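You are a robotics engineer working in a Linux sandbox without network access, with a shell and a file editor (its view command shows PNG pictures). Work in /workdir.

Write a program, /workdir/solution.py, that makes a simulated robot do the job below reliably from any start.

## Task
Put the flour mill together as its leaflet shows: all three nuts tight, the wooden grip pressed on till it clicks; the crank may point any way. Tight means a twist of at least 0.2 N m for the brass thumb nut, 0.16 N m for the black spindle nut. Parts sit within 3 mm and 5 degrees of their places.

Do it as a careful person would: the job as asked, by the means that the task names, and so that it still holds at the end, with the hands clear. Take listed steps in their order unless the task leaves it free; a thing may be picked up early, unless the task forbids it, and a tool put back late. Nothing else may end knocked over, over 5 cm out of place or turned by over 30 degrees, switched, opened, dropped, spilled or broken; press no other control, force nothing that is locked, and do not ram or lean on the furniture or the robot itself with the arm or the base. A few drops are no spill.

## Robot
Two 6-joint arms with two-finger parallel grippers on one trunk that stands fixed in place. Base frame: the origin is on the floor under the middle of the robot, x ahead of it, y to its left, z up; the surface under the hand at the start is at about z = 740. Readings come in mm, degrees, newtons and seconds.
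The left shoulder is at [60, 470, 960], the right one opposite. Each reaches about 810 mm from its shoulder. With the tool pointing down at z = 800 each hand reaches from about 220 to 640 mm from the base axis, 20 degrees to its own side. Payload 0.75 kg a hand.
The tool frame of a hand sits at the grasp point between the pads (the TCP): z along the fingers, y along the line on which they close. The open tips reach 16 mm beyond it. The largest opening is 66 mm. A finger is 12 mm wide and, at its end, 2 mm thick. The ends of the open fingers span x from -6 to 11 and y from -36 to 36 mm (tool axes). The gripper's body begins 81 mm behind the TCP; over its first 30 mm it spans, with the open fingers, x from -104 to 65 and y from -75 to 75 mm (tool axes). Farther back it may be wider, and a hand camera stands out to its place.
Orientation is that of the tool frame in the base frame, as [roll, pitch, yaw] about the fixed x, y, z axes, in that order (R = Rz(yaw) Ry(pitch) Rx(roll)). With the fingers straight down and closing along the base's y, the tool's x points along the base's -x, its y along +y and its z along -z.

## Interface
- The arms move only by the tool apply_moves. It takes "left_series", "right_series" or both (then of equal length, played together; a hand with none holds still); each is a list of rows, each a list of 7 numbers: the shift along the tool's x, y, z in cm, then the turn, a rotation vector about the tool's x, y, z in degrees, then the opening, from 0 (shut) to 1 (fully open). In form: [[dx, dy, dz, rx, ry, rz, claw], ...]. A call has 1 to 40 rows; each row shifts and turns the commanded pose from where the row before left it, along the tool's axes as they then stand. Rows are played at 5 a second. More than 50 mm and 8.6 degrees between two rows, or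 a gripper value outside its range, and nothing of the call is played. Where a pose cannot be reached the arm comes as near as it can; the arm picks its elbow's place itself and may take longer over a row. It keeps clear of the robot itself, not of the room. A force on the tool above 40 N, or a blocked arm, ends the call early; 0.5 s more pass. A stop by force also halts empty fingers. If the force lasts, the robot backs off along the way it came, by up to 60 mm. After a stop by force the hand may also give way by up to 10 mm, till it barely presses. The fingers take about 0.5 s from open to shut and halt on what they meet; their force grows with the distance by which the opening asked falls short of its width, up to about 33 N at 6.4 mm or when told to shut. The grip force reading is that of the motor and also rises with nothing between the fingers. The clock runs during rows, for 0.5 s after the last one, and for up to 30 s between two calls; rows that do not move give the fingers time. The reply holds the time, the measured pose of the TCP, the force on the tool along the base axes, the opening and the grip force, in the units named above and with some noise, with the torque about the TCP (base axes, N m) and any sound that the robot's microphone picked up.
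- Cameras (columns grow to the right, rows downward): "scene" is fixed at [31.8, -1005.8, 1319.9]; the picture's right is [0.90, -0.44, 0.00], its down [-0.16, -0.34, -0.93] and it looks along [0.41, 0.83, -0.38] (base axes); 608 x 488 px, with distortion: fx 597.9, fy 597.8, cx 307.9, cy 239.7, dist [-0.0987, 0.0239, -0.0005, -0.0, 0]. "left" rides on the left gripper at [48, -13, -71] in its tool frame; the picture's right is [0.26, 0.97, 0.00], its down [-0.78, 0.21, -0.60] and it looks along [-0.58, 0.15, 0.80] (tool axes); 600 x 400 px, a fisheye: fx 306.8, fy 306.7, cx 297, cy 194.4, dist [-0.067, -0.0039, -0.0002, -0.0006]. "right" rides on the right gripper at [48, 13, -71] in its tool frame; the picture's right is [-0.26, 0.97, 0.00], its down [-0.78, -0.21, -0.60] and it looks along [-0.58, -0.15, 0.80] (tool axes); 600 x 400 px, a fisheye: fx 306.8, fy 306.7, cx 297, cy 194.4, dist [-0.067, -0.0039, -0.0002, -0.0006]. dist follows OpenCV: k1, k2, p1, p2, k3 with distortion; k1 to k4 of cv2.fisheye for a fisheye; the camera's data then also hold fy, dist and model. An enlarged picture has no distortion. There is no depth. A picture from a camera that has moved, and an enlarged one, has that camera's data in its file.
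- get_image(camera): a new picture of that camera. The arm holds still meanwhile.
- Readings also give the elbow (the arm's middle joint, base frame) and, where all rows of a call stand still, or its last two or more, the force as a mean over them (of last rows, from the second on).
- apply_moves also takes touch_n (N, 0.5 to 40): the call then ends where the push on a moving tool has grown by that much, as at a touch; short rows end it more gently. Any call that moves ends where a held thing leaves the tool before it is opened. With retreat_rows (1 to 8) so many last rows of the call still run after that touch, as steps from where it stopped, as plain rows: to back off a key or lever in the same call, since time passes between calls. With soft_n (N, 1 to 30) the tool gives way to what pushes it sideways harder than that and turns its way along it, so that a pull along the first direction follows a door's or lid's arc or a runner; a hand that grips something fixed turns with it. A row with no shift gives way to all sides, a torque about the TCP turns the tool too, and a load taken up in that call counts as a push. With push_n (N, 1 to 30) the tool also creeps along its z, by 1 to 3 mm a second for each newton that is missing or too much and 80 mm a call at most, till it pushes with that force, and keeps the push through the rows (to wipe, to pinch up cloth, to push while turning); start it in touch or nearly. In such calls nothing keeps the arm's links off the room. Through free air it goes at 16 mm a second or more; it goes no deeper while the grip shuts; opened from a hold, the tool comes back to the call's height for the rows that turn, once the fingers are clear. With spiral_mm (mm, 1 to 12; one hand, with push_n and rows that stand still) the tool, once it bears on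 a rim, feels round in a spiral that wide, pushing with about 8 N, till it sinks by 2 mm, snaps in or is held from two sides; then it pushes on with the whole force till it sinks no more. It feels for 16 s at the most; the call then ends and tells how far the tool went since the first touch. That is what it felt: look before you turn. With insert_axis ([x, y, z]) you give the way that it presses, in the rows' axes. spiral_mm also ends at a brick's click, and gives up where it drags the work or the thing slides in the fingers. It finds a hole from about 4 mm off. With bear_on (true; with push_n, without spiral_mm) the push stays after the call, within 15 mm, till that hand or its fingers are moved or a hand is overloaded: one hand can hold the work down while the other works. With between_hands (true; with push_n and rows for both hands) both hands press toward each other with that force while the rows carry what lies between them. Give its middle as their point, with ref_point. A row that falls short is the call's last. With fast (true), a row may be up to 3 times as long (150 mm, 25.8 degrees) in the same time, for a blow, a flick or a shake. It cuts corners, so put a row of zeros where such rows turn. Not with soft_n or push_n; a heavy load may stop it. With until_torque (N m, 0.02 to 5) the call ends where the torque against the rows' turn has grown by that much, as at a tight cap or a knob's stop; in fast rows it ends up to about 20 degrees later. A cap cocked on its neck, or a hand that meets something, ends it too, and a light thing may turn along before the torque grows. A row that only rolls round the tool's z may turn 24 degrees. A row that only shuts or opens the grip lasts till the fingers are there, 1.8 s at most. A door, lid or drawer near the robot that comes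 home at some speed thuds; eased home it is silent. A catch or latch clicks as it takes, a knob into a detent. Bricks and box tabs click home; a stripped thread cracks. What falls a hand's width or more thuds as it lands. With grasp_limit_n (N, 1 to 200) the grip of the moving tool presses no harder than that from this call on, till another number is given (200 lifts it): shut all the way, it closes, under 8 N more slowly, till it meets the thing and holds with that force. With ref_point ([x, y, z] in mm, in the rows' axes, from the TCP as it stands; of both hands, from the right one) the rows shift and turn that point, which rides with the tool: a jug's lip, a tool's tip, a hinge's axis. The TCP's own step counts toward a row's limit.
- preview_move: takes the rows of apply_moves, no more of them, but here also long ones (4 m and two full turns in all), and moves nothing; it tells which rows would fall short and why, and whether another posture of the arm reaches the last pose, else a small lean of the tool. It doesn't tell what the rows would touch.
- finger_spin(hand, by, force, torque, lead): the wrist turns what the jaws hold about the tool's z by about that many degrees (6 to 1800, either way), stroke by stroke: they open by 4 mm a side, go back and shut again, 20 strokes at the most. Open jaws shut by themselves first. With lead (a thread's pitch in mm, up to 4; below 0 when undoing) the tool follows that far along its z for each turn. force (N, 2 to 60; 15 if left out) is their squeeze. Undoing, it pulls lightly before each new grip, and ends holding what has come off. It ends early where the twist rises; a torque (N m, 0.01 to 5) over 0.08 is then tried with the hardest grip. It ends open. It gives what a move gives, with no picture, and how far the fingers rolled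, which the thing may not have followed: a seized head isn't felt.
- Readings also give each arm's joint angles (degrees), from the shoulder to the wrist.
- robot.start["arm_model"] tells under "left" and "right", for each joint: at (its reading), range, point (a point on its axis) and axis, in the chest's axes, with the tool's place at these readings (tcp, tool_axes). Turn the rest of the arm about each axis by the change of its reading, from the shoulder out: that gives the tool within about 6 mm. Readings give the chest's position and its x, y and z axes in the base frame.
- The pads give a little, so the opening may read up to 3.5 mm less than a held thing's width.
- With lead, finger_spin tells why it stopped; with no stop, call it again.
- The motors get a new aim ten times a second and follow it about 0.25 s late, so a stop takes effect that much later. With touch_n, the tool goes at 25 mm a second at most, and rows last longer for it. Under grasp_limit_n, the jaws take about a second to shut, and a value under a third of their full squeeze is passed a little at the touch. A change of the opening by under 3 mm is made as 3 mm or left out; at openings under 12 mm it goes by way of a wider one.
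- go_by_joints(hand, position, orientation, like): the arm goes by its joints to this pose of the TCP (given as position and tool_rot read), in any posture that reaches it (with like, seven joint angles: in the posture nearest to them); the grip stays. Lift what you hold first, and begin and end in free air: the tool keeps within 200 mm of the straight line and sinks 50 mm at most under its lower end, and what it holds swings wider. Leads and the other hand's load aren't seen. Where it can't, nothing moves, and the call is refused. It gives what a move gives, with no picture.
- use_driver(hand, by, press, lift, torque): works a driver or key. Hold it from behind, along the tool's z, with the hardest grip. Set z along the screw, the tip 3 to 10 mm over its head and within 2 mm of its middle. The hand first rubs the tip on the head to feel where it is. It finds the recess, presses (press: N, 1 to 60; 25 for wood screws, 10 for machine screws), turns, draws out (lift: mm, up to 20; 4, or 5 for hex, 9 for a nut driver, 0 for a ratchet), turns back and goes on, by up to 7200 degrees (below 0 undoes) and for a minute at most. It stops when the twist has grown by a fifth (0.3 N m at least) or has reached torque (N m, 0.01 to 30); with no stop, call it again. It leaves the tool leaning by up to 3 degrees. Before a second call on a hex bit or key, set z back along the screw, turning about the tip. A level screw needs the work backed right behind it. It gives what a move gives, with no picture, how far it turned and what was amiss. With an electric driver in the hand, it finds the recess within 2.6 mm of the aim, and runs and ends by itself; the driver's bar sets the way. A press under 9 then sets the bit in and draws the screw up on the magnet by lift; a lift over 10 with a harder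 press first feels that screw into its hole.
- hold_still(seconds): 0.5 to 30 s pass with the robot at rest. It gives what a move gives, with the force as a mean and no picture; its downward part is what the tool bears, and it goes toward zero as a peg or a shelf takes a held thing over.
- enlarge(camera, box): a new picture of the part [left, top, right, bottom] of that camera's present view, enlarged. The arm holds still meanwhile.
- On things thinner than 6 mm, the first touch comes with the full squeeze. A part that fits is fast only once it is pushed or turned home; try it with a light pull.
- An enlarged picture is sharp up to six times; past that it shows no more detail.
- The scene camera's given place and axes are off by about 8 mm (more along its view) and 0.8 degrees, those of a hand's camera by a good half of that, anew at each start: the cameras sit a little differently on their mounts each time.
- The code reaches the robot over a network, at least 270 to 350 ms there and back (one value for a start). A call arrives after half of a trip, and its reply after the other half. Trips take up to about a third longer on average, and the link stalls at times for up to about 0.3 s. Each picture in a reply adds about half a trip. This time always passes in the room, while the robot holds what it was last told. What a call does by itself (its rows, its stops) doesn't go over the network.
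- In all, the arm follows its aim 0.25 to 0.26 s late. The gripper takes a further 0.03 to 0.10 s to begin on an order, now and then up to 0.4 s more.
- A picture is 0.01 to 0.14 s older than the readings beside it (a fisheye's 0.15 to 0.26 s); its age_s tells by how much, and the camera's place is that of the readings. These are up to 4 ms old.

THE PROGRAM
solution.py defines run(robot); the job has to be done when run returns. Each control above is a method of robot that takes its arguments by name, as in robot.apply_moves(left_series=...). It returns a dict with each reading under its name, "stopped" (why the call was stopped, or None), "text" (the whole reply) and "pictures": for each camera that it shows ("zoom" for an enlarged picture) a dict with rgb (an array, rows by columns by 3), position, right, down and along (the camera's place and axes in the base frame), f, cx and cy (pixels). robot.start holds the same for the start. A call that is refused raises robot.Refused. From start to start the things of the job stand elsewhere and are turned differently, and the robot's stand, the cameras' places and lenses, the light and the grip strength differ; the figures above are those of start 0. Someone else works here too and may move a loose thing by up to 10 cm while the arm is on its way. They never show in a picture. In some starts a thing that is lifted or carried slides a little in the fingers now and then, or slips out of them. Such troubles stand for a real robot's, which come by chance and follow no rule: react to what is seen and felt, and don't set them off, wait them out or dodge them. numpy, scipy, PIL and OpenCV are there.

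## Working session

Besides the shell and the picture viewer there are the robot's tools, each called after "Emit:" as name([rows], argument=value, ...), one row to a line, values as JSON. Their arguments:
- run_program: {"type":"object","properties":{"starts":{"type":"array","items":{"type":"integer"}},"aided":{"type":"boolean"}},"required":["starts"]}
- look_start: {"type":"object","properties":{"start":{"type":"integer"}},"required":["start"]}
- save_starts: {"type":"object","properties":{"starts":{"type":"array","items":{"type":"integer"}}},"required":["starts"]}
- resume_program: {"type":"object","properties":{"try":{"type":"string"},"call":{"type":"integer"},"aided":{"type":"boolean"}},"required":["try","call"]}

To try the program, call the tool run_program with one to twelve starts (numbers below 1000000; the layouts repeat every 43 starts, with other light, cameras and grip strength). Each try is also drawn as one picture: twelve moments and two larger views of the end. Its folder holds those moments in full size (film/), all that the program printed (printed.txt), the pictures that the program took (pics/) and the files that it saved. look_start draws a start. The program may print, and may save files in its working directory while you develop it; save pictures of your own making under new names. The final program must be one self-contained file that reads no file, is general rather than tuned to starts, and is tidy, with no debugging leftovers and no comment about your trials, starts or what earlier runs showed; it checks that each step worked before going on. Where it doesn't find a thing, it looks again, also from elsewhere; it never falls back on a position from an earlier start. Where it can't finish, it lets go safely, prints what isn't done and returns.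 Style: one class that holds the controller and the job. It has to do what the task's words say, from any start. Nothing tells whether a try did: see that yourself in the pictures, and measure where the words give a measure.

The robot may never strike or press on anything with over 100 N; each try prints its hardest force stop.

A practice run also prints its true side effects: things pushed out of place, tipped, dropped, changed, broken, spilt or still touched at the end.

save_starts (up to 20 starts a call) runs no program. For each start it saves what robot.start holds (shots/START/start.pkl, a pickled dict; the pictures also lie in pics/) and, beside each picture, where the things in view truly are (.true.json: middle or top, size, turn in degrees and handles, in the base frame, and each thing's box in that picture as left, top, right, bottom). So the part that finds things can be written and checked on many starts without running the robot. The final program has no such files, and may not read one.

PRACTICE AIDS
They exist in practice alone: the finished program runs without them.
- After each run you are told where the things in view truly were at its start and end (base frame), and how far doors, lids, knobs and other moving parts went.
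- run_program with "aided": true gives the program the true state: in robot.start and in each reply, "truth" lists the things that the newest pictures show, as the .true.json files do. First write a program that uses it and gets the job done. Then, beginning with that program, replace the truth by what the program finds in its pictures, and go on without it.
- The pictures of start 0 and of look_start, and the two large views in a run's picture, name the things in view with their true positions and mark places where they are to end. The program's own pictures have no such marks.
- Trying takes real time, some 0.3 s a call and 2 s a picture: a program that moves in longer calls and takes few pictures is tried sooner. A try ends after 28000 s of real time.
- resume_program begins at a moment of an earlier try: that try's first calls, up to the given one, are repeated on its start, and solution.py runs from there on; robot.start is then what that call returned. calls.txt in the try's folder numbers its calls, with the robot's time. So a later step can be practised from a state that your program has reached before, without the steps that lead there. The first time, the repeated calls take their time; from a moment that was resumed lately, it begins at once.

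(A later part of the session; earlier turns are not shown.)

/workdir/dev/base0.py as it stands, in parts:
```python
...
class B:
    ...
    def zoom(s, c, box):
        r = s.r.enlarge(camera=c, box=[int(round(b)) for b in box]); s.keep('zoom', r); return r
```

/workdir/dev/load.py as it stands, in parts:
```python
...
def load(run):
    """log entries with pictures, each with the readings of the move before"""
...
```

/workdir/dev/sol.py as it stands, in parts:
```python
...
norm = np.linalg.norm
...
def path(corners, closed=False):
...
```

Emit:
run_program(starts=[20,21,22,23,24,25])

```text
start 20: the program ran to its end; ended at 1885 s after 904 calls; force stops 0; side effects: none; picture: runs/048_start20/film.png
truly, at the start (base frame, mm): red mill body middle [521.0, 22.0, 835.0], turned -124.0 degrees; flour drawer middle [500.0, -155.0, 767.0], turned -90.0 degrees; grey millstone middle [445.0, 202.0, 759.0], turned -87.0 degrees; brass bush middle [518.0, 336.0, 754.0], turned -87.0 degrees; drive shaft middle [660.0, 198.0, 798.0], turned -87.0 degrees; beige millstone middle [439.0, 312.0, 760.0], turned -87.0 degrees; wooden stone casing middle [555.0, 206.0, 771.0], turned -87.0 degrees; copper hopper middle [625.0, 324.0, 770.0], turned -87.0 degrees; black pillar middle [677.0, -180.0, 791.0], turned -90.0 degrees; black pillar middle [677.0, -280.0, 791.0], turned -90.0 degrees; red bridge bar middle [620.0, -230.0, 762.0], turned -90.0 degrees; mill crank middle [558.0, -278.0, 765.0], turned -90.0 degrees; brass thumb nut middle [500.0, -235.0, 757.0], turned -90.0 degrees; brass thumb nut middle [500.0, -305.0, 757.0], turned -90.0 degrees; black spindle nut middle [440.0, -235.0, 758.0], turned -90.0 degrees; wooden crank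 grip middle [440.0, -305.0, 770.0], turned -90.0 degrees
truly, at the end (base frame, mm): red mill body middle [306.0, -3.0, 835.0], turned -29.0 degrees; flour drawer middle [291.0, -28.0, 768.0], turned -29.0 degrees; grey millstone middle [305.0, -2.0, 804.0], turned -114.0 degrees; drive shaft middle [306.0, -2.0, 870.0], turned -161.0 degrees; beige millstone middle [306.0, -2.0, 823.0], turned -99.0 degrees; wooden stone casing middle [307.0, -2.0, 816.0], turned -169.0 degrees; copper hopper middle [306.0, -3.0, 854.0], turned -122.0 degrees; black pillar middle [250.0, 29.0, 836.0], turned -42.0 degrees; black pillar middle [362.0, -34.0, 836.0], turned -59.0 degrees; red bridge bar middle [306.0, -3.0, 881.0], turned -29.0 degrees; mill crank middle [299.0, -39.0, 919.0], turned -101.0 degrees; brass thumb nut middle [250.0, 28.0, 892.0], turned -72.0 degrees; brass thumb nut middle [362.0, -33.0, 892.0], turned -174.0 degrees; black spindle nut middle [306.0, -3.0, 927.0], turned -66.0 degrees; wooden crank grip middle [292.0, -78.0, 933.0], turned -58.0 degrees; crank board middle [555.0, -230.0, 752.0], turned -90.0 degrees
The mill is put together.

start 21: the program ran to its end; ended at 1965 s after 925 calls; force stops 0; side effects: none; picture: runs/048_start21/film.png
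truly, at the start (base frame, mm): red mill body middle [561.0, 37.0, 835.0], turned -94.0 degrees; flour drawer middle [500.0, -155.0, 767.0], turned -90.0 degrees; grey millstone middle [436.0, 215.0, 759.0], turned -95.0 degrees; brass bush middle [526.0, 338.0, 754.0], turned -95.0 degrees; drive shaft middle [649.0, 183.0, 798.0], turned -95.0 degrees; beige millstone middle [445.0, 325.0, 760.0], turned -95.0 degrees; wooden stone casing middle [545.0, 204.0, 771.0], turned -95.0 degrees; copper hopper middle [631.0, 312.0, 770.0], turned -95.0 degrees; black pillar middle [677.0, -180.0, 791.0], turned -90.0 degrees; black pillar middle [677.0, -280.0, 791.0], turned -90.0 degrees; red bridge bar middle [620.0, -230.0, 762.0], turned -90.0 degrees; mill crank middle [558.0, -278.0, 765.0], turned -90.0 degrees; brass thumb nut middle [500.0, -235.0, 757.0], turned -90.0 degrees; brass thumb nut middle [500.0, -305.0, 757.0], turned -90.0 degrees; black spindle nut middle [440.0, -235.0, 758.0], turned -90.0 degrees; wooden crank grip middle [440.0, -305.0, 770.0], turned -90.0 degrees
truly, at the end (base frame, mm): red mill body middle [291.0, 0.0, 835.0], turned -26.0 degrees; flour drawer middle [278.0, -27.0, 768.0], turned -26.0 degrees; grey millstone middle [291.0, 0.0, 804.0], turned -131.0 degrees; drive shaft middle [292.0, 0.0, 870.0], turned -157.0 degrees; beige millstone middle [292.0, 0.0, 823.0], turned -96.0 degrees; wooden stone casing middle [292.0, -1.0, 816.0], turned -138.0 degrees; copper hopper middle [291.0, -1.0, 854.0], turned -121.0 degrees; black pillar middle [234.0, 28.0, 836.0], turned -136.0 degrees; black pillar middle [349.0, -27.0, 836.0], turned 35.0 degrees; red bridge bar middle [291.0, 0.0, 881.0], turned 154.0 degrees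; mill crank middle [287.0, -37.0, 919.0], turned -97.0 degrees; brass thumb nut middle [234.0, 28.0, 892.0], turned -56.0 degrees; brass thumb nut middle [349.0, -27.0, 892.0], turned -96.0 degrees; black spindle nut middle [291.0, 0.0, 927.0], turned 173.0 degrees; wooden crank grip middle [283.0, -76.0, 933.0], turned -52.0 degrees
The mill is put together.

start 22: the program ran to its end; ended at 2150 s after 1019 calls; force stops 0; side effects: none; picture: runs/048_start22/film.png
truly, at the start (base frame, mm): red mill body middle [576.0, 22.0, 835.0], turned -112.0 degrees; flour drawer middle [500.0, -155.0, 767.0], turned -90.0 degrees; grey millstone middle [431.0, 202.0, 759.0], turned -91.0 degrees; brass bush middle [514.0, 330.0, 754.0], turned -91.0 degrees; drive shaft middle [646.0, 183.0, 798.0], turned -91.0 degrees; beige millstone middle [434.0, 312.0, 760.0], turned -91.0 degrees; wooden stone casing middle [541.0, 198.0, 771.0], turned -91.0 degrees; copper hopper middle [621.0, 310.0, 770.0], turned -91.0 degrees; black pillar middle [677.0, -180.0, 791.0], turned -90.0 degrees; black pillar middle [677.0, -280.0, 791.0], turned -90.0 degrees; red bridge bar middle [620.0, -230.0, 762.0], turned -90.0 degrees; mill crank middle [558.0, -278.0, 765.0], turned -90.0 degrees; brass thumb nut middle [500.0, -235.0, 757.0], turned -90.0 degrees; brass thumb nut middle [500.0, -305.0, 757.0], turned -90.0 degrees; black spindle nut middle [440.0, -235.0, 758.0], turned -90.0 degrees; wooden crank grip middle [440.0, -305.0, 770.0], turned -90.0 degrees
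truly, at the end (base frame, mm): red mill body middle [298.0, -2.0, 835.0], turned -30.0 degrees; flour drawer middle [282.0, -28.0, 768.0], turned -30.0 degrees; grey millstone middle [297.0, -2.0, 804.0], turned -116.0 degrees; drive shaft middle [298.0, -2.0, 870.0], turned -162.0 degrees; beige millstone middle [298.0, -2.0, 823.0], turned -102.0 degrees; wooden stone casing middle [296.0, -3.0, 816.0], turned 147.0 degrees; copper hopper middle [297.0, -3.0, 854.0], turned -148.0 degrees; black pillar middle [242.0, 29.0, 836.0], turned -42.0 degrees; black pillar middle [353.0, -34.0, 836.0], turned -55.0 degrees; red bridge bar middle [298.0, -2.0, 881.0], turned -30.0 degrees; mill crank middle [291.0, -38.0, 919.0], turned -102.0 degrees; brass thumb nut middle [242.0, 30.0, 892.0], turned -72.0 degrees; brass thumb nut middle [353.0, -34.0, 892.0], turned -57.0 degrees; black spindle nut middle [298.0, -2.0, 927.0], turned -21.0 degrees; wooden crank grip middle [283.0, -77.0, 933.0], turned -58.0 degrees; millstone board middle [538.0, 260.0, 752.0], turned -91.0 degrees
The mill is put together.

start 23: the program ran to its end; ended at 1804 s after 878 calls; force stops 0; side effects: none; picture: runs/048_start23/film.png
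truly, at the start (base frame, mm): red mill body middle [538.0, 35.0, 835.0], turned -71.0 degrees; flour drawer middle [500.0, -155.0, 767.0], turned -90.0 degrees; grey millstone middle [444.0, 204.0, 759.0], turned -88.0 degrees; brass bush middle [520.0, 337.0, 754.0], turned -88.0 degrees; drive shaft middle [659.0, 195.0, 798.0], turned -88.0 degrees; beige millstone middle [441.0, 314.0, 760.0], turned -88.0 degrees; wooden stone casing middle [554.0, 205.0, 771.0], turned -88.0 degrees; copper hopper middle [628.0, 321.0, 770.0], turned -88.0 degrees; black pillar middle [677.0, -180.0, 791.0], turned -90.0 degrees; black pillar middle [677.0, -280.0, 791.0], turned -90.0 degrees; red bridge bar middle [620.0, -230.0, 762.0], turned -90.0 degrees; mill crank middle [558.0, -278.0, 765.0], turned -90.0 degrees; brass thumb nut middle [500.0, -235.0, 757.0], turned -90.0 degrees; brass thumb nut middle [500.0, -305.0, 757.0], turned -90.0 degrees; black spindle nut middle [440.0, -235.0, 758.0], turned -90.0 degrees; wooden crank grip middle [440.0, -305.0, 770.0], turned -90.0 degrees
truly, at the end (base frame, mm): red mill body middle [302.0, 1.0, 835.0], turned -30.0 degrees; flour drawer middle [286.0, -25.0, 768.0], turned -30.0 degrees; grey millstone middle [302.0, 1.0, 804.0], turned -111.0 degrees; drive shaft middle [302.0, 1.0, 870.0], turned -163.0 degrees; beige millstone middle [302.0, 1.0, 823.0], turned -102.0 degrees; wooden stone casing middle [302.0, 2.0, 816.0], turned 163.0 degrees; copper hopper middle [303.0, 1.0, 854.0], turned -124.0 degrees; black pillar middle [247.0, 33.0, 836.0], turned -124.0 degrees; black pillar middle [357.0, -31.0, 836.0], turned -49.0 degrees; red bridge bar middle [302.0, 1.0, 881.0], turned -30.0 degrees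; mill crank middle [294.0, -35.0, 919.0], turned -104.0 degrees; brass thumb nut middle [357.0, -31.0, 892.0], turned -130.0 degrees; brass thumb nut middle [247.0, 33.0, 892.0], turned -133.0 degrees; black spindle nut middle [302.0, 1.0, 927.0], turned -177.0 degrees; wooden crank grip middle [284.0, -74.0, 933.0], turned -60.0 degrees; millstone board middle [547.0, 267.0, 752.0], turned -88.0 degrees
The mill is put together.

start 24: the program ran to its end; ended at 3579 s after 1240 calls; force stops 0; side effects: none; picture: runs/048_start24/film.png
truly, at the start (base frame, mm): red mill body middle [538.0, 16.0, 835.0], turned -119.0 degrees; flour drawer middle [500.0, -155.0, 767.0], turned -90.0 degrees; grey millstone middle [432.0, 199.0, 759.0], turned -90.0 degrees; brass bush middle [512.0, 329.0, 754.0], turned -90.0 degrees; drive shaft middle [646.0, 183.0, 798.0], turned -90.0 degrees; beige millstone middle [432.0, 309.0, 760.0], turned -90.0 degrees; wooden stone casing middle [542.0, 197.0, 771.0], turned -90.0 degrees; copper hopper middle [619.0, 310.0, 770.0], turned -90.0 degrees; black pillar middle [677.0, -180.0, 791.0], turned -90.0 degrees; black pillar middle [677.0, -280.0, 791.0], turned -90.0 degrees; red bridge bar middle [620.0, -230.0, 762.0], turned -90.0 degrees; mill crank middle [558.0, -278.0, 765.0], turned -90.0 degrees; brass thumb nut middle [500.0, -235.0, 757.0], turned -90.0 degrees; brass thumb nut middle [500.0, -305.0, 757.0], turned -90.0 degrees; black spindle nut middle [440.0, -235.0, 758.0], turned -90.0 degrees; wooden crank grip middle [440.0, -305.0, 770.0], turned -90.0 degrees
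truly, at the end (base frame, mm): red mill body middle [292.0, -4.0, 835.0], turned -26.0 degrees; flour drawer middle [278.0, -30.0, 768.0], turned -26.0 degrees; grey millstone middle [291.0, -4.0, 804.0], turned -118.0 degrees; brass bush middle [292.0, -4.0, 817.0], turned -141.0 degrees; drive shaft middle [222.0, 234.0, 749.0], turned 129.0 degrees; beige millstone middle [432.0, 309.0, 760.0], turned -90.0 degrees; wooden stone casing middle [542.0, 197.0, 771.0], turned -90.0 degrees; copper hopper middle [619.0, 310.0, 770.0], turned -90.0 degrees; black pillar middle [677.0, -180.0, 791.0], turned -90.0 degrees; black pillar middle [677.0, -280.0, 791.0], turned -90.0 degrees; red bridge bar middle [620.0, -230.0, 762.0], turned -90.0 degrees; mill crank middle [558.0, -278.0, 765.0], turned -90.0 degrees; brass thumb nut middle [500.0, -235.0, 757.0], turned -90.0 degrees; brass thumb nut middle [500.0, -305.0, 757.0], turned -90.0 degrees; black spindle nut middle [440.0, -235.0, 758.0], turned -90.0 degrees; wooden crank grip middle [440.0, -305.0, 770.0], turned -90.0 degrees
Stopped, as the shaft was not found. Not done: shaft, beige stone, casing, hopper, pillar 1, pillar 2, bridge, thumb nut 1, thumb nut 2, crank, spindle nut, grip

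start 25: the program ran to its end; ended at 2005 s after 970 calls; force stops 0; side effects: none; picture: runs/048_start25/film.png
truly, at the start (base frame, mm): red mill body middle [530.0, -8.0, 835.0], turned -83.0 degrees; flour drawer middle [500.0, -155.0, 767.0], turned -90.0 degrees; grey millstone middle [434.0, 203.0, 759.0], turned -91.0 degrees; brass bush middle [517.0, 331.0, 754.0], turned -91.0 degrees; drive shaft middle [649.0, 184.0, 798.0], turned -91.0 degrees; beige millstone middle [436.0, 312.0, 760.0], turned -91.0 degrees; wooden stone casing middle [544.0, 199.0, 771.0], turned -91.0 degrees; copper hopper middle [623.0, 311.0, 770.0], turned -91.0 degrees; black pillar middle [677.0, -180.0, 791.0], turned -90.0 degrees; black pillar middle [677.0, -280.0, 791.0], turned -90.0 degrees; red bridge bar middle [620.0, -230.0, 762.0], turned -90.0 degrees; mill crank middle [558.0, -278.0, 765.0], turned -90.0 degrees; brass thumb nut middle [500.0, -235.0, 757.0], turned -90.0 degrees; brass thumb nut middle [500.0, -305.0, 757.0], turned -90.0 degrees; black spindle nut middle [440.0, -235.0, 758.0], turned -90.0 degrees; wooden crank grip middle [440.0, -305.0, 770.0], turned -90.0 degrees
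truly, at the end (base frame, mm): red mill body middle [300.0, -6.0, 835.0], turned -30.0 degrees; flour drawer middle [284.0, -32.0, 768.0], turned -30.0 degrees; grey millstone middle [300.0, -7.0, 804.0], turned -121.0 degrees; drive shaft middle [300.0, -6.0, 870.0], turned 155.0 degrees; beige millstone middle [300.0, -6.0, 823.0], turned -90.0 degrees; wooden stone casing middle [300.0, -7.0, 816.0], turned -142.0 degrees; copper hopper middle [300.0, -7.0, 854.0], turned -130.0 degrees; black pillar middle [245.0, 25.0, 836.0], turned -45.0 degrees; black pillar middle [354.0, -38.0, 836.0], turned 40.0 degrees; red bridge bar middle [300.0, -6.0, 881.0], turned -30.0 degrees; mill crank middle [303.0, -43.0, 919.0], turned -85.0 degrees; brass thumb nut middle [355.0, -38.0, 892.0], turned -143.0 degrees; brass thumb nut middle [244.0, 26.0, 892.0], turned -36.0 degrees; black spindle nut middle [300.0, -6.0, 927.0], turned 9.0 degrees; wooden crank grip middle [307.0, -82.0, 934.0], turned -59.0 degrees; millstone board middle [541.0, 261.0, 752.0], turned -91.0 degrees
The mill is put together.
```

```bash
cd /workdir; ls runs/048_start24 | head; ls runs/048_start24/pics | wc -l; head -3 runs/048_start24/calls.txt; cat src/f_2_find.py; sed -n 1,97p src/b_parts.py
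```

```text
calls.txt
film
film.png
pics
printed.txt
solution.py
1790
1 2.8 s apply_moves
2 3.2 s enlarge
3 4.2 s enlarge

    # ------------------------------------------------------------ finding the parts

    def station(self, hand, spot, away=400):
        """The tool pose from which a hand's camera overlooks a spot on the table."""
        arm = self.arms[hand]
        return viewpoint(arm, np.r_[spot, TABLE], bearing(spot - arm.shoulder[:2]), 0, away)

    def trial(self, view, kind, pose):
        """Fits a shape to a picture near a pose in the base frame, without learning from it."""
        (camera, twist), model, radius = self.locate(view.camera), SHAPES[kind], norm(BONES[kind] @ pose[:2, :3].T, axis=1).max()
        into, tilt = inv(camera), 0.5 + 3 * (kind in self.fallen) + np.sqrt(np.diag(twist @ self.covariance @ twist.T)[3:5].max())
        axes, ray = np.kron(np.eye(2), into[:3, :3]), np.r_[carry(into, pose[:3, 3]), 0, 0, 0]
        spread = [1 + 0.03 * radius] * 3 + [tilt, tilt, max(3, 180 / radius)]
        fit = align(view, model, into @ pose, self.screens(view, None),
                    axes * np.square(spread) @ axes.T + np.outer(ray, ray) * (9 / norm(ray)) ** 2)
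        if not fit:
            return self.thing(kind, pose)
        showing = min(fit.count / max(len(visible(view, model, fit.pose, [])[0]), 1), 1)
        afloat = max(hovering(kind, camera @ fit.pose, self.things()) - 8, 0) if kind in self.fallen else 0
        refuted = sum(thing.kind == kind and norm(gap(thing.pose, camera @ fit.pose)[:3]) < 15 for thing in self.phantoms)
        return self.thing(kind, camera @ fit.pose, merit(fit) * showing ** 0.3 - 0.015 * afloat - 0.15 * refuted)

    def guesses(self, hand, pictures, names):
        """What may be one of the named parts in the first of some pictures; close-ups check it and join the pictures."""
        wide, camera, known, found = pictures[0], self.pose(hand + " camera"), self.things(), []

        def free(spots):
            near = norm(spots[:, :2] - self.arms[hand].shoulder[:2], axis=1) < 730
            return near & (clearance(known, spots * [1, 1, 0] + (TABLE + 15) * Z) > 0)

        def perched(spots):
            return clearance(known, spots * [1, 1, 0] + (TABLE + 30) * Z) < -14

        cases = {(part.kind, *case): 360 if case[0] % 180 else part.period for part in map(PARTS.get, names)
                 for case in (product(part.rests, (10, 50)) if part.kind in self.fallen else [(0, 10 * (part.kind != "body"))])}
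        for (kind, tipped, height), period in cases.items():
            rest = flat(0, 0, TABLE + height) @ resting(kind, tipped) @ flat(0, 0, 0, tipped / 3)
            poses = sweep(wide, SHAPES[kind], rest, period, camera, perched if height > 10 else free, self.screens(wide, None))
            rough = [guess for guess in (self.trial(wide, kind, pose) for pose in poses[:8])
                     if guess.score > 0.35 and not any(overlap(guess, thing) for thing in known)]
            scores, places = np.array([guess.score for guess in rough]), np.array([guess.pose[:2, 3] for guess in rough])
            for best in peaks(scores, places, 4, 12):
                points = carry(rough[best].pose, BONES[kind])
                views = [view for view in pictures[1:] if inside(view, project(view, carry(inv(camera), points)), 10).all()
                         and (view.f[0] > 4 * self.lenses[hand].f[0] or np.ptp(points, axis=0).max() > 90)]
                if not views:
                    views = [self.shoot(hand, points, 100)]
                    pictures += views
                view = max(views, key=lambda view: view.f[0])
                found.append(self.trial(view, kind, rough[best].pose))
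                view.blurred, view.grains = {}, {}
        return found

    def thing(self, kind, pose, score=0.0):
        return Record(kind=kind, pose=pose, score=score, fallen=kind in self.fallen)

    def things(self):
        return [self.thing(PARTS[name].kind, self.pose(name)) for name in self.parts()]

    def missing(self, names):
        return [name for name in names if not self.known(name)]

    def adopt(self, guesses, names, least):
        """Shares the guesses out among the missing parts and enters those that score well enough."""
        names, known = self.missing(names), self.things()
        open_guesses = [guess for guess in guesses if guess.score > 0.4 and not any(overlap(guess, thing) for thing in known)]
        for guess in best_choice(open_guesses, [PARTS[name].kind for name in names]):
            if guess.score >= least:
                name = next(name for name in self.missing(names) if PARTS[name].kind == guess.kind)
                pose = guess.pose if guess.fallen else flat(*guess.pose[:3, 3], heading(guess.pose))
                pose = flat(0, 0, max(TABLE - carry(pose, BONES[guess.kind])[:, 2].min(), 0)) @ pose
                self.enter(name, None, pose, self.on_table(name, pose, 8, 4, 5))
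        return len(self.missing(names)) < len(names)

    def search(self, names, spots, away=400):
        """Overlooks spots on the table in turn until the named parts are found; gives all the guesses made."""
        guesses = []
        for spot in np.array(spots, float):
            if not self.missing(names):
                break
            hand = HANDS[int(spot[1] < 0)]
            self.travel(hand, self.station(hand, spot, away), self.post(other(hand)) if self.known("body") else None)
            if self.known("body"):
                self.look(hand, "body")
            pictures = [self.shoot(hand, np.r_[spot, TABLE] + 0.44 * away * np.array([X, Y, -X, -Y]))]
            for _ in range(2):
                guesses += self.guesses(hand, pictures, self.missing(names))
                if not self.adopt(guesses, names, 0.8):
                    break
        self.adopt(guesses, names, 0.56)
        return guesses

    def find(self, name):
        """Looks for a lost part round its last place, then for all loose parts all over the table."""
        last = self.items[name].pose[:2, 3] if name in self.items else np.array([550, 0])
        self.fallen.add(PARTS[name].kind)
        guesses = self.search([name], [last]) + self.search([name], last + [(0, 70), (0, -70), (-70, 0)], 340)
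        if not self.known(name):
            self.survey()
            self.adopt(guesses, [name], 0.45)
        if not self.known(name):
            raise Setback(f"the {name} was not found")

    def survey(self):
        loose = [name for name in PARTS if name != "body" and name not in self.mounted()]
        for name in set(loose) & set(self.items):
            self.items[name].lost = True
        for spots, away in ROUNDS:
            self.search(loose, spots, away)

    def find_mill(self):
        """Finds the mill's body; its front is the side with the drawer's mouth, or the one that was so before."""
        former = self.pose("body") if "body" in self.items else None
        x, y = (550, 0) if former is None else former[:2, 3]
        for spots, away in [([(x, y + 40), (x, y - 40)], 400), *ROUNDS]:
            self.adopt(self.search(["body"], spots, away), ["body"], 0.44 if len(self.seated) > 4 else 0.56)
        if not self.known("body"):
            raise Setback("the mill's body was not found")
        body, ahead, mouths = self.pose("body"), 0 if former is None else heading(former), []
        self.enter("body", None, flat(*body[:2, 3], TABLE, ahead + wrap(heading(body) - ahead, 180)), [20, 20, 1, 0.05, 0.05, 4])
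        self.move({hand: self.flight(hand, self.station(hand, body[:2, 3])) for hand in HANDS})
        for hand in HANDS:
            view = self.shoot(hand, self.bones("body"))
            self.match(view, "body")
            mouths.append(agreement(view, [inv(self.pose(view.camera)) @ self.pose("body")], *outline(MOUTH, X), 2)[0])
        if former is None and max(mouths) < 0.3:
            self.items["body"].pose = self.pose("body") @ flat(0, 0, 0, 180)
        say("mouths", mouths)
BONES = {kind: skeleton(model) for kind, model in SHAPES.items()}


def part(kind, seat=(0, 0, 0), gates=(), width=0, spot=(0, 0, 0), period=0, on="body", way=Z, **special):
    """How a part is held and where it goes.

    Its shape repeats every period degrees (0: round). The fingers close on width, over spot, whose z is how low they
    go. It comes to its seat on another part from along way, and enters something at each gate's distance from there.
    Where the fingers have no room it may slide home by itself, from as high as drop. A nut meets its thread that far
    out, and is tight at its torque. A loose part may sag by some degrees. It counts as put on when it is that near,
    and as seen when the share least of its edges shows. Once it has fallen it may lie tipped by any angle of rests.
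    It is taken anew if it sits more askew in the fingers than that. A snug fit has to be felt for.
    """
    usual = dict(tilts=(0, 15, 25, 35, 45), yaws=(0, 180), keyed=period, drop=0, thread=0, torque=0, sag=0, near=2.5, least=0.5,
                 rests=(0,), askew=22, snug=False)
    return Record(kind=kind, seat=seat, gates=gates, width=width, spot=spot, period=period, on=on, way=way,
                  **{**usual, **special})


PARTS = {
    "body": part("body", period=360, least=0.6),
    "drawer": part("drawer", (-30, 0, 12), [106], 15, (-61, 0, 10), 360, way=0.026 * Z - X, yaws=[0], tilts=[11], near=15),
    "grey stone": part("grey stone", (0, 0, 56), [134], 56, (0, 0, 4), drop=48, least=0.4, rests=(0, 90)),
    "bush": part("bush", (0, 0, 74), [116], 18, (0, 0, 1.5), drop=48, least=0.45, rests=(0, 90)),
    "shaft": part("shaft", (0, 0, 83), [107], 18, (0, 0, 62), 60, keyed=0, tilts=(25, 35, 45), drop=48, least=0.42, rests=(0, 90)),
    "beige stone": part("beige stone", (0, 0, -9), [105, 23], 56, (0, 0, 6), 60, "shaft", drop=32, least=0.4, rests=(0, 90)),
    "casing": part("casing", (0, 0, 56), [134, 38], 11, (0, 34, 29), tilts=(45, 50, 55), drop=24, rests=(0, 90, 180)),
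    "hopper": part("hopper", (0, 0, 95), [95, 6], 2, (0, 50, 30), tilts=(0, 10, 20)),
    "pillar 1": part("pillar", (0, 64, 56), [102], 18, (0, 0, 68), drop=48, rests=(0, 90)),
    "pillar 2": part("pillar", (0, -64, 56), [102], 18, (0, 0, 68), drop=48, rests=(0, 90)),
    "bridge": part("bridge", (0, 0, 138), [41, 29, 20], 30, (0, 0, -1), 180, yaws=[90]),
    "thumb nut 1": part("thumb nut", (0, 64, 145.5), [13], 26, (0, 0, 4), tilts=[0], thread=6, torque=0.2, rests=(0, 90, 180)),
    "thumb nut 2": part("thumb nut", (0, -64, 145.5), [13], 26, (0, 0, 4), tilts=[0], thread=6, torque=0.2, rests=(0, 90, 180)),
    "crank": part("crank", (0, 0, 84), [12], 26, (0, -6, 2), 360, "shaft", yaws=(90, -90), keyed=60, sag=6, askew=14, snug=True),
    "spindle nut": part("spindle nut", (0, 0, 179), [11], 34, (0, 0, 5), tilts=[0], thread=8.2, torque=0.16, rests=(0, 90, 180)),
    "grip": part("grip", (0, -76, 12), [18], 26, (0, 0, 22), on="crank", tilts=(0, 15, 25), near=6, least=0.4, rests=(0, 85)),
}
HANDS = ("left", "right")
TABLE = 740
PAD = np.array([1.0, 0, 9])  # the point of the tool between the pads that takes a part
TIP = np.array([2.5, 0, 16])  # the middle of the shut fingers' ends
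DOCK = (400, 10, 60)         # x, y and heading of the mill that leave room in front of it for the drawer
BENCH = (305, 0, 62)         # x, y and heading at which both hands reach the mill from straight above
SITES = [(320, 280), (320, 360), (320, 200), (440, 520)]  # free spots on the table, to the left and likewise to the right
PLATFORM = (170, 857)        # front and top of the robot's own stand
ROUNDS = [([(560, 170), (560, 310), (560, -170), (560, -310)], 400),  # spots to overlook, and from how far
          ([(x, side * y) for side in (1, -1) for x, y in ((640, 120), (640, 260), (500, 400), (470, 240), (470, 80))], 330),
          ([(300, side * y) for side in (1, -1) for y in (30, 170, 320)], 380),
          ([(x, side * 540) for side in (1, -1) for x in (330, 560)], 400)]


def rise(tilt):
    """How far the pads' point lies over the ends of the fingers when the tool is tilted."""
    return (TIP[2] - PAD[2]) * abs(np.cos(np.radians(tilt))) + 6 * abs(np.sin(np.radians(tilt)))


def resting(kind, tipped):
    """The pose of a shape that rests on the plane z = 0, tipped over by an angle."""
    pose = frame(turn=(0, tipped, 0))
    points = carry(pose, BONES[kind])
    if tipped:
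        pose[:3, 3] = -(points[:, 0].min() + points[:, 0].max()) / 2, 0, -points[:, 2].min()
    return pose


def overlap(first, second):
    """Whether two things would take up the same room; one that has fallen may well touch another."""
    apart, depth = norm((first.pose - second.pose)[:3, 3] * [1, 1, 0.5]), 3.5 if first.fallen or second.fallen else -2
    return apart < 15 or apart < 220 and any(distance(SHAPES[a.kind], carry(inv(a.pose) @ b.pose, BONES[b.kind])).min() < -depth
                                             for a, b in ((first, second), (second, first)))


def clearance(things, points):
    """How far each point lies outside all of these things."""
    return np.min([np.inf + points[:, 0], *(distance(SHAPES[thing.kind], carry(inv(thing.pose), points)) for thing in things)], 0)


def hovering(kind, pose, things):
    """How far a shape would float over the boards and things that could bear it, or be sunk in the table."""
    points = carry(pose, BONES[kind])
    low = points[:, 2].min() - TABLE
    return max(-low, min(low - 10, clearance(things, points).min()))


def best_choice(guesses, kinds):
    """The guesses with the best scores in all, such that none overlap and no kind comes up more often than in kinds."""
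    if not guesses:
        return []
    limits = [([guess.kind == kind for guess in guesses], kinds.count(kind)) for kind in SHAPES]
    limits += [([guess is a or guess is b for guess in guesses], 1) for a, b in combinations(guesses, 2)
               if overlap(a, b) or norm(a.pose[:2, 3] - b.pose[:2, 3]) < 20]
    rows, most = zip(*limits)
    taken = milp([0.3 - guess.score for guess in guesses], integrality=1, bounds=(0, 1),
                 constraints=(np.array(rows, float), 0, most)).x
    return [guess for guess, share in zip(guesses, taken) if share > 0.5]
```

View /workdir/runs/048_start24/film.png

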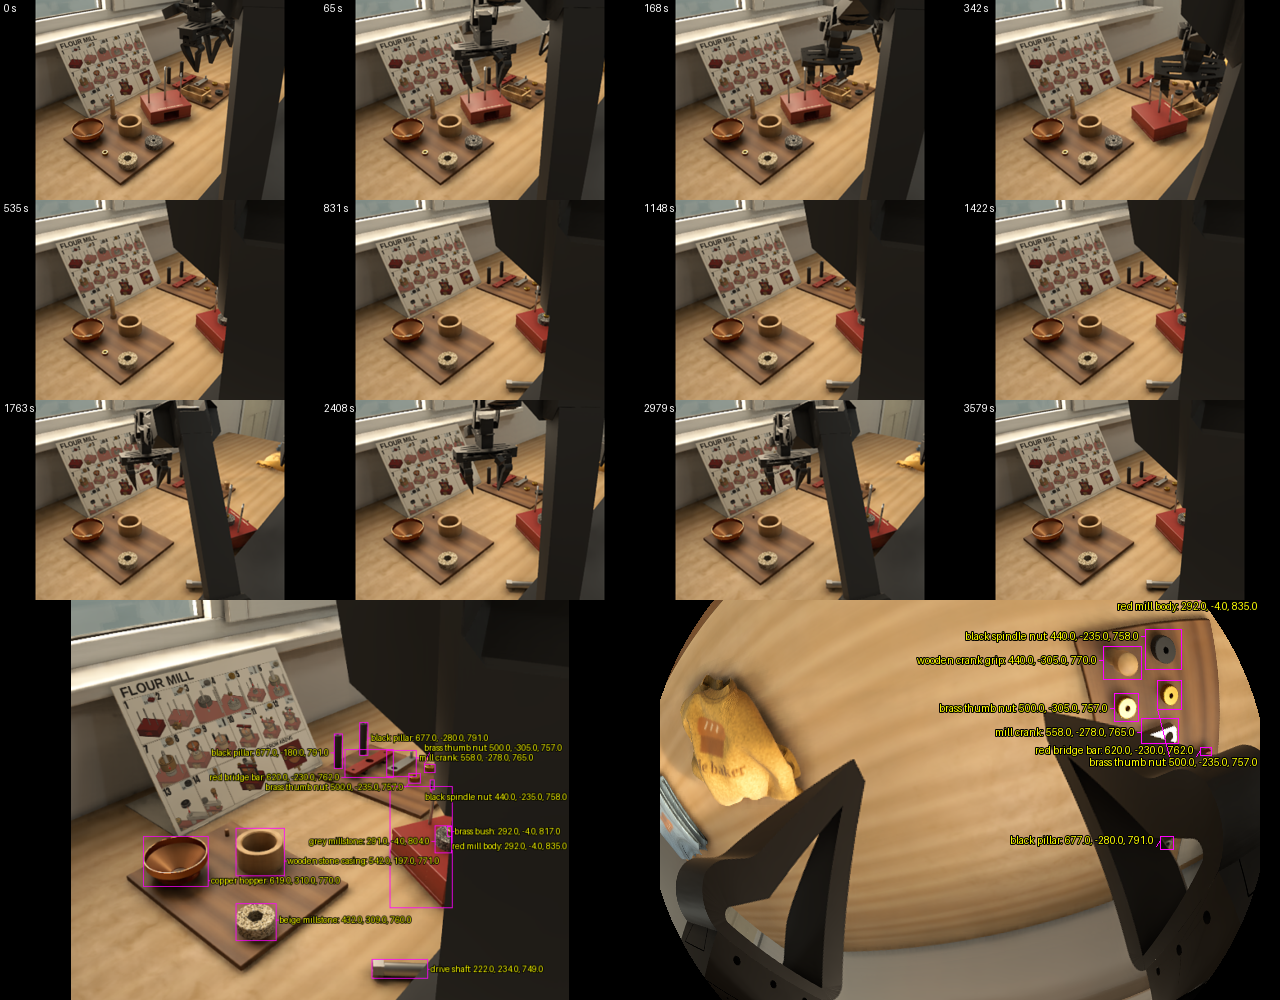

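```bash
cd /workdir; ls runs/048_start24/pics | grep png | awk -F_ '$1>=560 && $1<=900' | tr '\n' ' '; echo; awk '$2>=600 && $2<=700' runs/048_start24/calls.txt | tr '\n' ';' | cut -c1-2500; cat dev/mont.py
```

```text
560_zoom.png 562_zoom.png 563_zoom.png 564_zoom.png 565_zoom.png 567_zoom.png 568_zoom.png 571_zoom.png 572_zoom.png 573_zoom.png 575_zoom.png 576_zoom.png 577_zoom.png 579_zoom.png 580_zoom.png 581_zoom.png 583_zoom.png 584_zoom.png 586_zoom.png 587_zoom.png 588_zoom.png 590_zoom.png 591_zoom.png 592_zoom.png 593_zoom.png 595_zoom.png 596_zoom.png 597_zoom.png 598_zoom.png 601_zoom.png 603_zoom.png 605_zoom.png 606_zoom.png 608_zoom.png 610_zoom.png 612_zoom.png 613_zoom.png 614_zoom.png 616_zoom.png 617_zoom.png 619_zoom.png 620_zoom.png 621_zoom.png 622_zoom.png 624_zoom.png 625_zoom.png 628_zoom.png 629_zoom.png 630_zoom.png 631_zoom.png 632_zoom.png 633_zoom.png 634_zoom.png 635_zoom.png 636_zoom.png 637_zoom.png 639_zoom.png 640_zoom.png 641_zoom.png 642_zoom.png 643_zoom.png 644_zoom.png 645_zoom.png 646_zoom.png 647_zoom.png 648_zoom.png 649_zoom.png 652_zoom.png 653_zoom.png 654_zoom.png 655_zoom.png 656_zoom.png 657_zoom.png 658_zoom.png 659_zoom.png 660_zoom.png 661_zoom.png 662_zoom.png 664_zoom.png 665_zoom.png 666_zoom.png 667_zoom.png 668_zoom.png 669_zoom.png 670_zoom.png 671_zoom.png 673_zoom.png 674_zoom.png 675_zoom.png 678_zoom.png 679_zoom.png 680_zoom.png 681_zoom.png 683_zoom.png 684_zoom.png 685_zoom.png 687_zoom.png 688_zoom.png 690_zoom.png 691_zoom.png 693_zoom.png 694_zoom.png 695_zoom.png 696_zoom.png 697_zoom.png 699_zoom.png 700_zoom.png 701_zoom.png 702_zoom.png 703_zoom.png 705_zoom.png 706_zoom.png 707_zoom.png 708_zoom.png 710_zoom.png 711_zoom.png 712_zoom.png 713_zoom.png 716_zoom.png 717_zoom.png 719_zoom.png 720_zoom.png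 721_zoom.png 722_zoom.png 723_zoom.png 725_zoom.png 726_zoom.png 728_zoom.png 729_zoom.png 731_zoom.png 732_zoom.png 734_zoom.png 735_zoom.png 736_zoom.png 738_zoom.png 739_zoom.png 740_zoom.png 741_zoom.png 743_zoom.png 745_zoom.png 747_zoom.png 748_zoom.png 751_zoom.png 753_zoom.png 754_zoom.png 755_zoom.png 757_zoom.png 758_zoom.png 760_zoom.png 761_zoom.png 762_zoom.png 764_zoom.png 765_zoom.png 767_zoom.png 768_zoom.png 769_zoom.png 770_zoom.png 771_zoom.png 772_zoom.png 773_zoom.png 774_zoom.png 775_zoom.png 776_zoom.png 777_zoom.png 779_zoom.png 780_zoom.png 781_zoom.png 782_zoom.png 784_zoom.png 785_zoom.png 786_zoom.png 787_zoom.png 788_zoom.png 789_zoom.png 790_zoom.png 791_zoom.png 792_zoom.png 794_zoom.png 795_zoom.png 796_zoom.png 797_zoom.png 798_zoom.png 799_zoom.png 800_zoom.png 801_zoom.png 802_zoom.png 803_zoom.png 804_zoom.png 806_zoom.png 807_zoom.png 808_zoom.png 809_zoom.png 810_zoom.png 811_zoom.png 812_zoom.png 813_zoom.png 815_zoom.png 816_zoom.png 817_zoom.png 819_zoom.png 820_zoom.png 822_zoom.png 824_zoom.png 825_zoom.png 826_zoom.png 827_zoom.png 829_zoom.png 830_zoom.png 832_zoom.png 833_zoom.png 835_zoom.png 836_zoom.png 837_zoom.png 838_zoom.png 839_zoom.png 841_zoom.png 842_zoom.png 843_zoom.png 844_zoom.png 845_zoom.png 846_zoom.png 848_zoom.png 849_zoom.png 850_zoom.png 851_zoom.png 852_zoom.png 854_zoom.png 855_zoom.png 856_zoom.png 857_zoom.png 858_zoom.png 860_zoom.png 861_zoom.png 863_zoom.png 864_zoom.png 865_zoom.png 866_zoom.png 868_zoom.png 869_zoom.png 870_zoom.png 873_zoom.png 874_zoom.png 876_zoom.png 877_zoom.png 878_zoom.png 880_zoom.png 881_zoom.png 882_zoom.png 884_zoom.png 885_zoom.png 886_zoom.png 887_zoom.png 889_zoom.png 891_zoom.png 893_zoom.png 894_zoom.png 896_zoom.png 898_zoom.png 899_zoom.png 900_zoom.png 
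248 600.4 s apply_moves;249 601.9 s apply_moves;250 605.0 s apply_moves;251 605.4 s enlarge;252 605.9 s enlarge;253 619.6 s apply_moves;254 620.0 s enlarge;255 623.0 s apply_moves;256 623.4 s enlarge;257 625.8 s apply_moves;258 627.9 s apply_moves;259 629.6 s apply_moves;260 631.2 s apply_moves;261 632.7 s apply_moves;262 634.6 s apply_moves;263 635.1 s enlarge;264 636.4 s enlarge;265 643.0 s apply_moves;266 644.7 s apply_moves;267 646.1 s apply_moves;268 648.2 s apply_moves;269 650.0 s apply_moves;270 653.3 s apply_moves;271 653.7 s enlarge;272 654.4 s enlarge;273 671.5 s apply_moves;274 671.9 s enlarge;275 672.8 s enlarge;276 682.1 s apply_moves;277 682.6 s enlarge;278 683.9 s enlarge;279 694.1 s apply_moves;280 694.6 s enlarge;281 695.4 s enlarge;282 698.9 s enlarge;283 699.8 s enlarge;
import sys
from PIL import Image, ImageDraw
def mont(files, out, cols=2, scale=1.0):
    ims=[Image.open(f).convert('RGB') for f in files]
    w=int(max(i.width for i in ims)*scale); h=int(max(i.height for i in ims)*scale)
    W=Image.new('RGB',(w*cols,h*((len(ims)+cols-1)//cols)))
    for k,(i,f) in enumerate(zip(ims,files)):
        i=i.resize((int(i.width*scale),int(i.height*scale)),Image.LANCZOS)
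        ImageDraw.Draw(i).text((3,3),f.split('/')[-1],fill=(0,255,0))
        W.paste(i,((k%cols)*w,(k//cols)*h))
    W.save(out)
if __name__=='__main__':
    mont(sys.argv[4:], sys.argv[1], int(sys.argv[2]), float(sys.argv[3]))
```

```bash
cd /workdir; sed -n 236,300p runs/048_start24/calls.txt | tr '\n' ';'; echo; ls runs/048_start24/pics | grep png | awk -F_ '$1+0>=236 && $1+0<=300' | tr '\n' ' '; cd runs/048_start24/pics; python3 /workdir/dev/mont.py /tmp/m.png 5 0.4 $(ls | grep png | awk -F_ '$1+0>=250 && $1+0<=290' | sort -n | head -20)
```

```text
236 577.7 s enlarge;237 578.8 s enlarge;238 581.1 s apply_moves;239 581.6 s enlarge;240 582.6 s enlarge;241 584.7 s apply_moves;242 586.4 s apply_moves;243 588.5 s apply_moves;244 588.9 s enlarge;245 594.2 s apply_moves;246 595.7 s apply_moves;247 597.2 s apply_moves;248 600.4 s apply_moves;249 601.9 s apply_moves;250 605.0 s apply_moves;251 605.4 s enlarge;252 605.9 s enlarge;253 619.6 s apply_moves;254 620.0 s enlarge;255 623.0 s apply_moves;256 623.4 s enlarge;257 625.8 s apply_moves;258 627.9 s apply_moves;259 629.6 s apply_moves;260 631.2 s apply_moves;261 632.7 s apply_moves;262 634.6 s apply_moves;263 635.1 s enlarge;264 636.4 s enlarge;265 643.0 s apply_moves;266 644.7 s apply_moves;267 646.1 s apply_moves;268 648.2 s apply_moves;269 650.0 s apply_moves;270 653.3 s apply_moves;271 653.7 s enlarge;272 654.4 s enlarge;273 671.5 s apply_moves;274 671.9 s enlarge;275 672.8 s enlarge;276 682.1 s apply_moves;277 682.6 s enlarge;278 683.9 s enlarge;279 694.1 s apply_moves;280 694.6 s enlarge;281 695.4 s enlarge;282 698.9 s enlarge;283 699.8 s enlarge;284 700.8 s enlarge;285 704.3 s enlarge;286 708.5 s apply_moves;287 708.9 s enlarge;288 709.9 s enlarge;289 713.5 s enlarge;290 718.1 s enlarge;291 721.9 s apply_moves;292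 722.3 s enlarge;293 723.2 s enlarge;294 728.2 s enlarge;295 730.8 s enlarge;296 731.8 s enlarge;297 736.6 s enlarge;298 740.1 s enlarge;299 741.1 s enlarge;300 743.7 s enlarge;
237_zoom.png 238_zoom.png 240_zoom.png 241_zoom.png 247_zoom.png 250_zoom.png 258_zoom.png 259_zoom.png 261_zoom.png 263_zoom.png 270_zoom.png 271_zoom.png 273_zoom.png 274_zoom.png 276_zoom.png 277_zoom.png 281_zoom.png 289_zoom.png 290_zoom.png 292_zoom.png 294_zoom.png 
```

View /tmp/m.png

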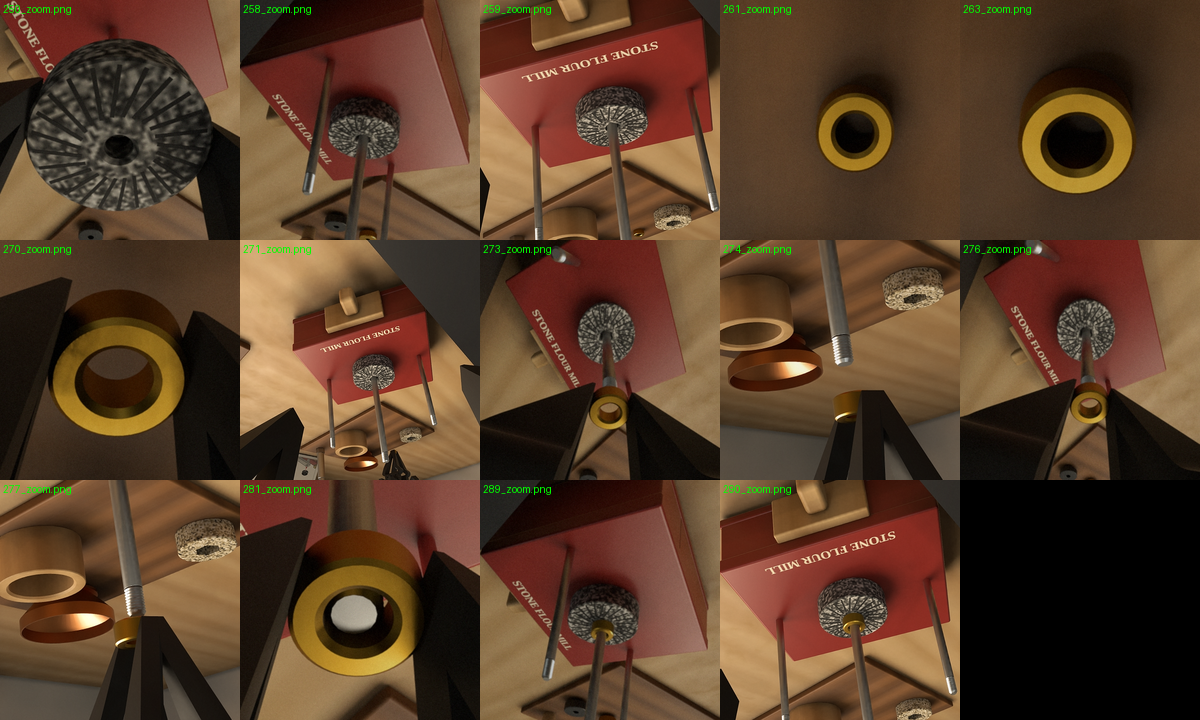

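```bash
cd /workdir/runs/048_start24/pics; python3 /workdir/dev/mont.py /tmp/m.png 5 0.4 $(ls | grep png | awk -F_ '$1+0>=292 && $1+0<=345' | sort -n | head -20)
```

```text
(no output)
```

View /tmp/m.png

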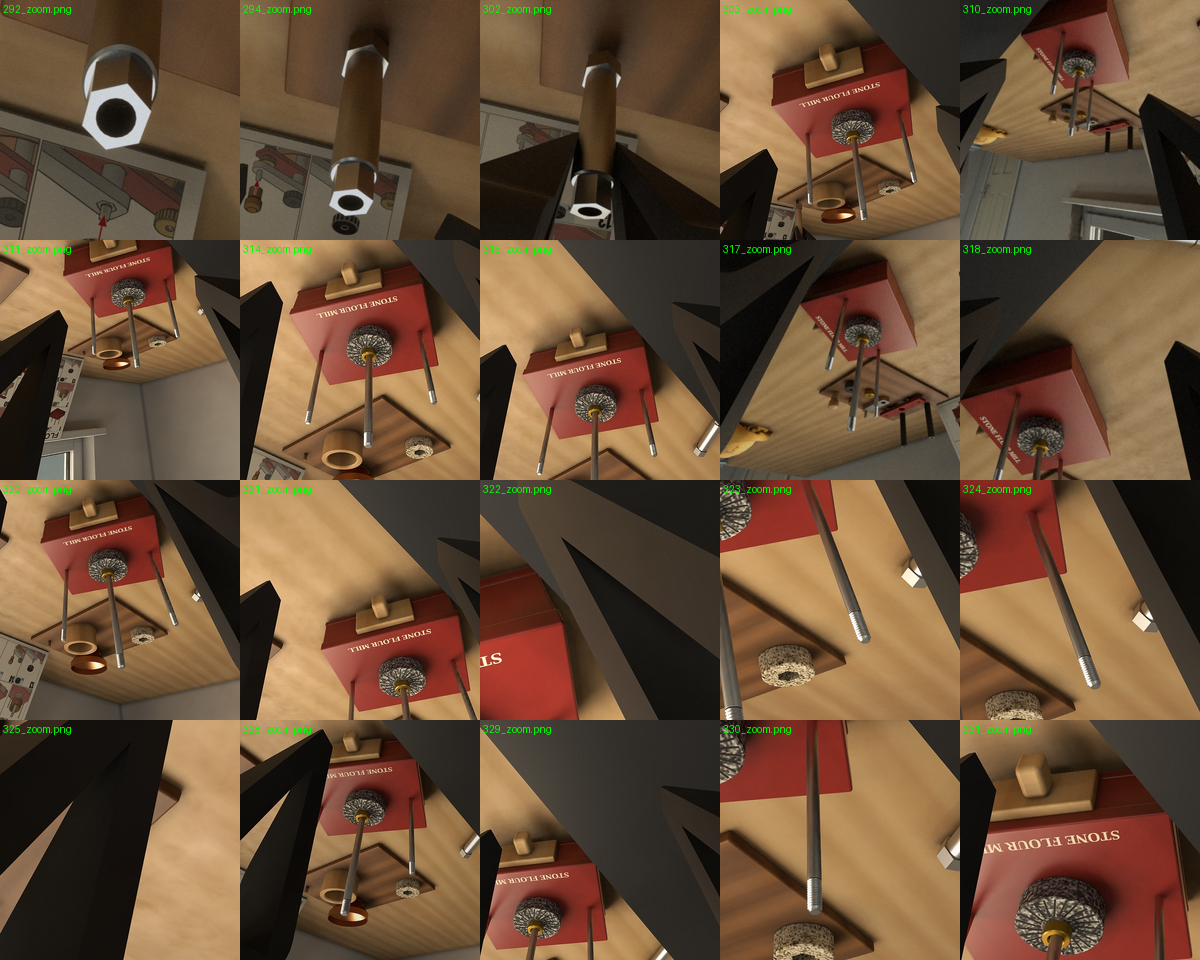

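```bash
cd /workdir; cat runs/048_start24/pics/314_zoom.json; echo; cat > /tmp/inview.py <<'EOF'
import json,glob,sys,os,numpy as np
d=sys.argv[1]; P=np.array(eval(sys.argv[2]),float)
for f in sorted(glob.glob(d+'/pics/*zoom.json'),key=lambda f:int(os.path.basename(f).split('_')[0])):
    n=int(os.path.basename(f).split('_')[0])
    if not int(sys.argv[3])<n<int(sys.argv[4]): continue
    j=json.load(open(f)); v=P-np.array(j['position']); z=v@j['along']
    if z<=0: continue
    u=j['cx']+j['f']*(v@j['right'])/z; w=j['cy']+j['f']*(v@j['down'])/z
    if 0<u<600 and 0<w<600: print(n,'px %.0f %.0f'%(u,w),'dist %.0f f %.0f'%(np.linalg.norm(v),j['f']),np.round(j['position']))
EOF
python3 /tmp/inview.py runs/048_start24 "(222,234,749)" 305 560
```

```text
{"position": [134.9, -179.5, 1053.1], "right": [-0.7736, 0.6307, -0.0612], "down": [0.4642, 0.6298, 0.6228], "along": [0.4313, 0.4534, -0.78], "f": 695.0, "cx": 323.0, "cy": 186.3, "age_s": 0.224}
311 px 517 154 dist 540 f 518 [ 125. -229. 1009.]
315 px 579 490 dist 521 f 634 [ 135. -179. 1053.]
320 px 513 269 dist 521 f 530 [ 150. -213. 1006.]
323 px 533 186 dist 520 f 1239 [ 150. -213. 1006.]
324 px 513 294 dist 520 f 1273 [ 150. -212. 1006.]
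328 px 580 296 dist 494 f 578 [ 110. -170. 1010.]
329 px 446 580 dist 494 f 649 [ 110. -170. 1010.]
333 px 539 217 dist 328 f 289 [ 329.  235. 1059.]
348 px 474 250 dist 341 f 303 [ 319.  321. 1064.]
362 px 589 446 dist 564 f 284 [ 330. -230. 1052.]
392 px 335 194 dist 310 f 306 [ 303.  381. 1010.]
396 px 502 353 dist 264 f 300 [ 278.  291. 1000.]
400 px 549 169 dist 274 f 258 [ 298.  175. 1006.]
423 px 440 484 dist 480 f 236 [ 292. -169. 1001.]
433 px 230 187 dist 324 f 649 [ 119.  306. 1047.]
437 px 77 305 dist 360 f 537 [  87.  387. 1045.]
444 px 570 248 dist 622 f 700 [ 120. -305. 1042.]
463 px 527 161 dist 545 f 536 [ 124. -231. 1015.]
466 px 579 492 dist 524 f 642 [ 135. -180. 1058.]
473 px 520 272 dist 520 f 538 [ 150. -213. 1006.]
475 px 523 279 dist 520 f 1275 [ 151. -212. 1006.]
480 px 580 292 dist 494 f 574 [ 110. -172. 1009.]
481 px 445 578 dist 494 f 650 [ 110. -171. 1009.]
486 px 538 222 dist 325 f 289 [ 329.  235. 1056.]
499 px 467 249 dist 342 f 303 [ 319.  327. 1064.]
510 px 580 453 dist 567 f 283 [ 326. -233. 1053.]
540 px 337 194 dist 306 f 306 [ 301.  379. 1007.]
545 px 501 351 dist 266 f 301 [ 280.  291. 1002.]
548 px 551 169 dist 274 f 258 [ 298.  175. 1005.]
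```

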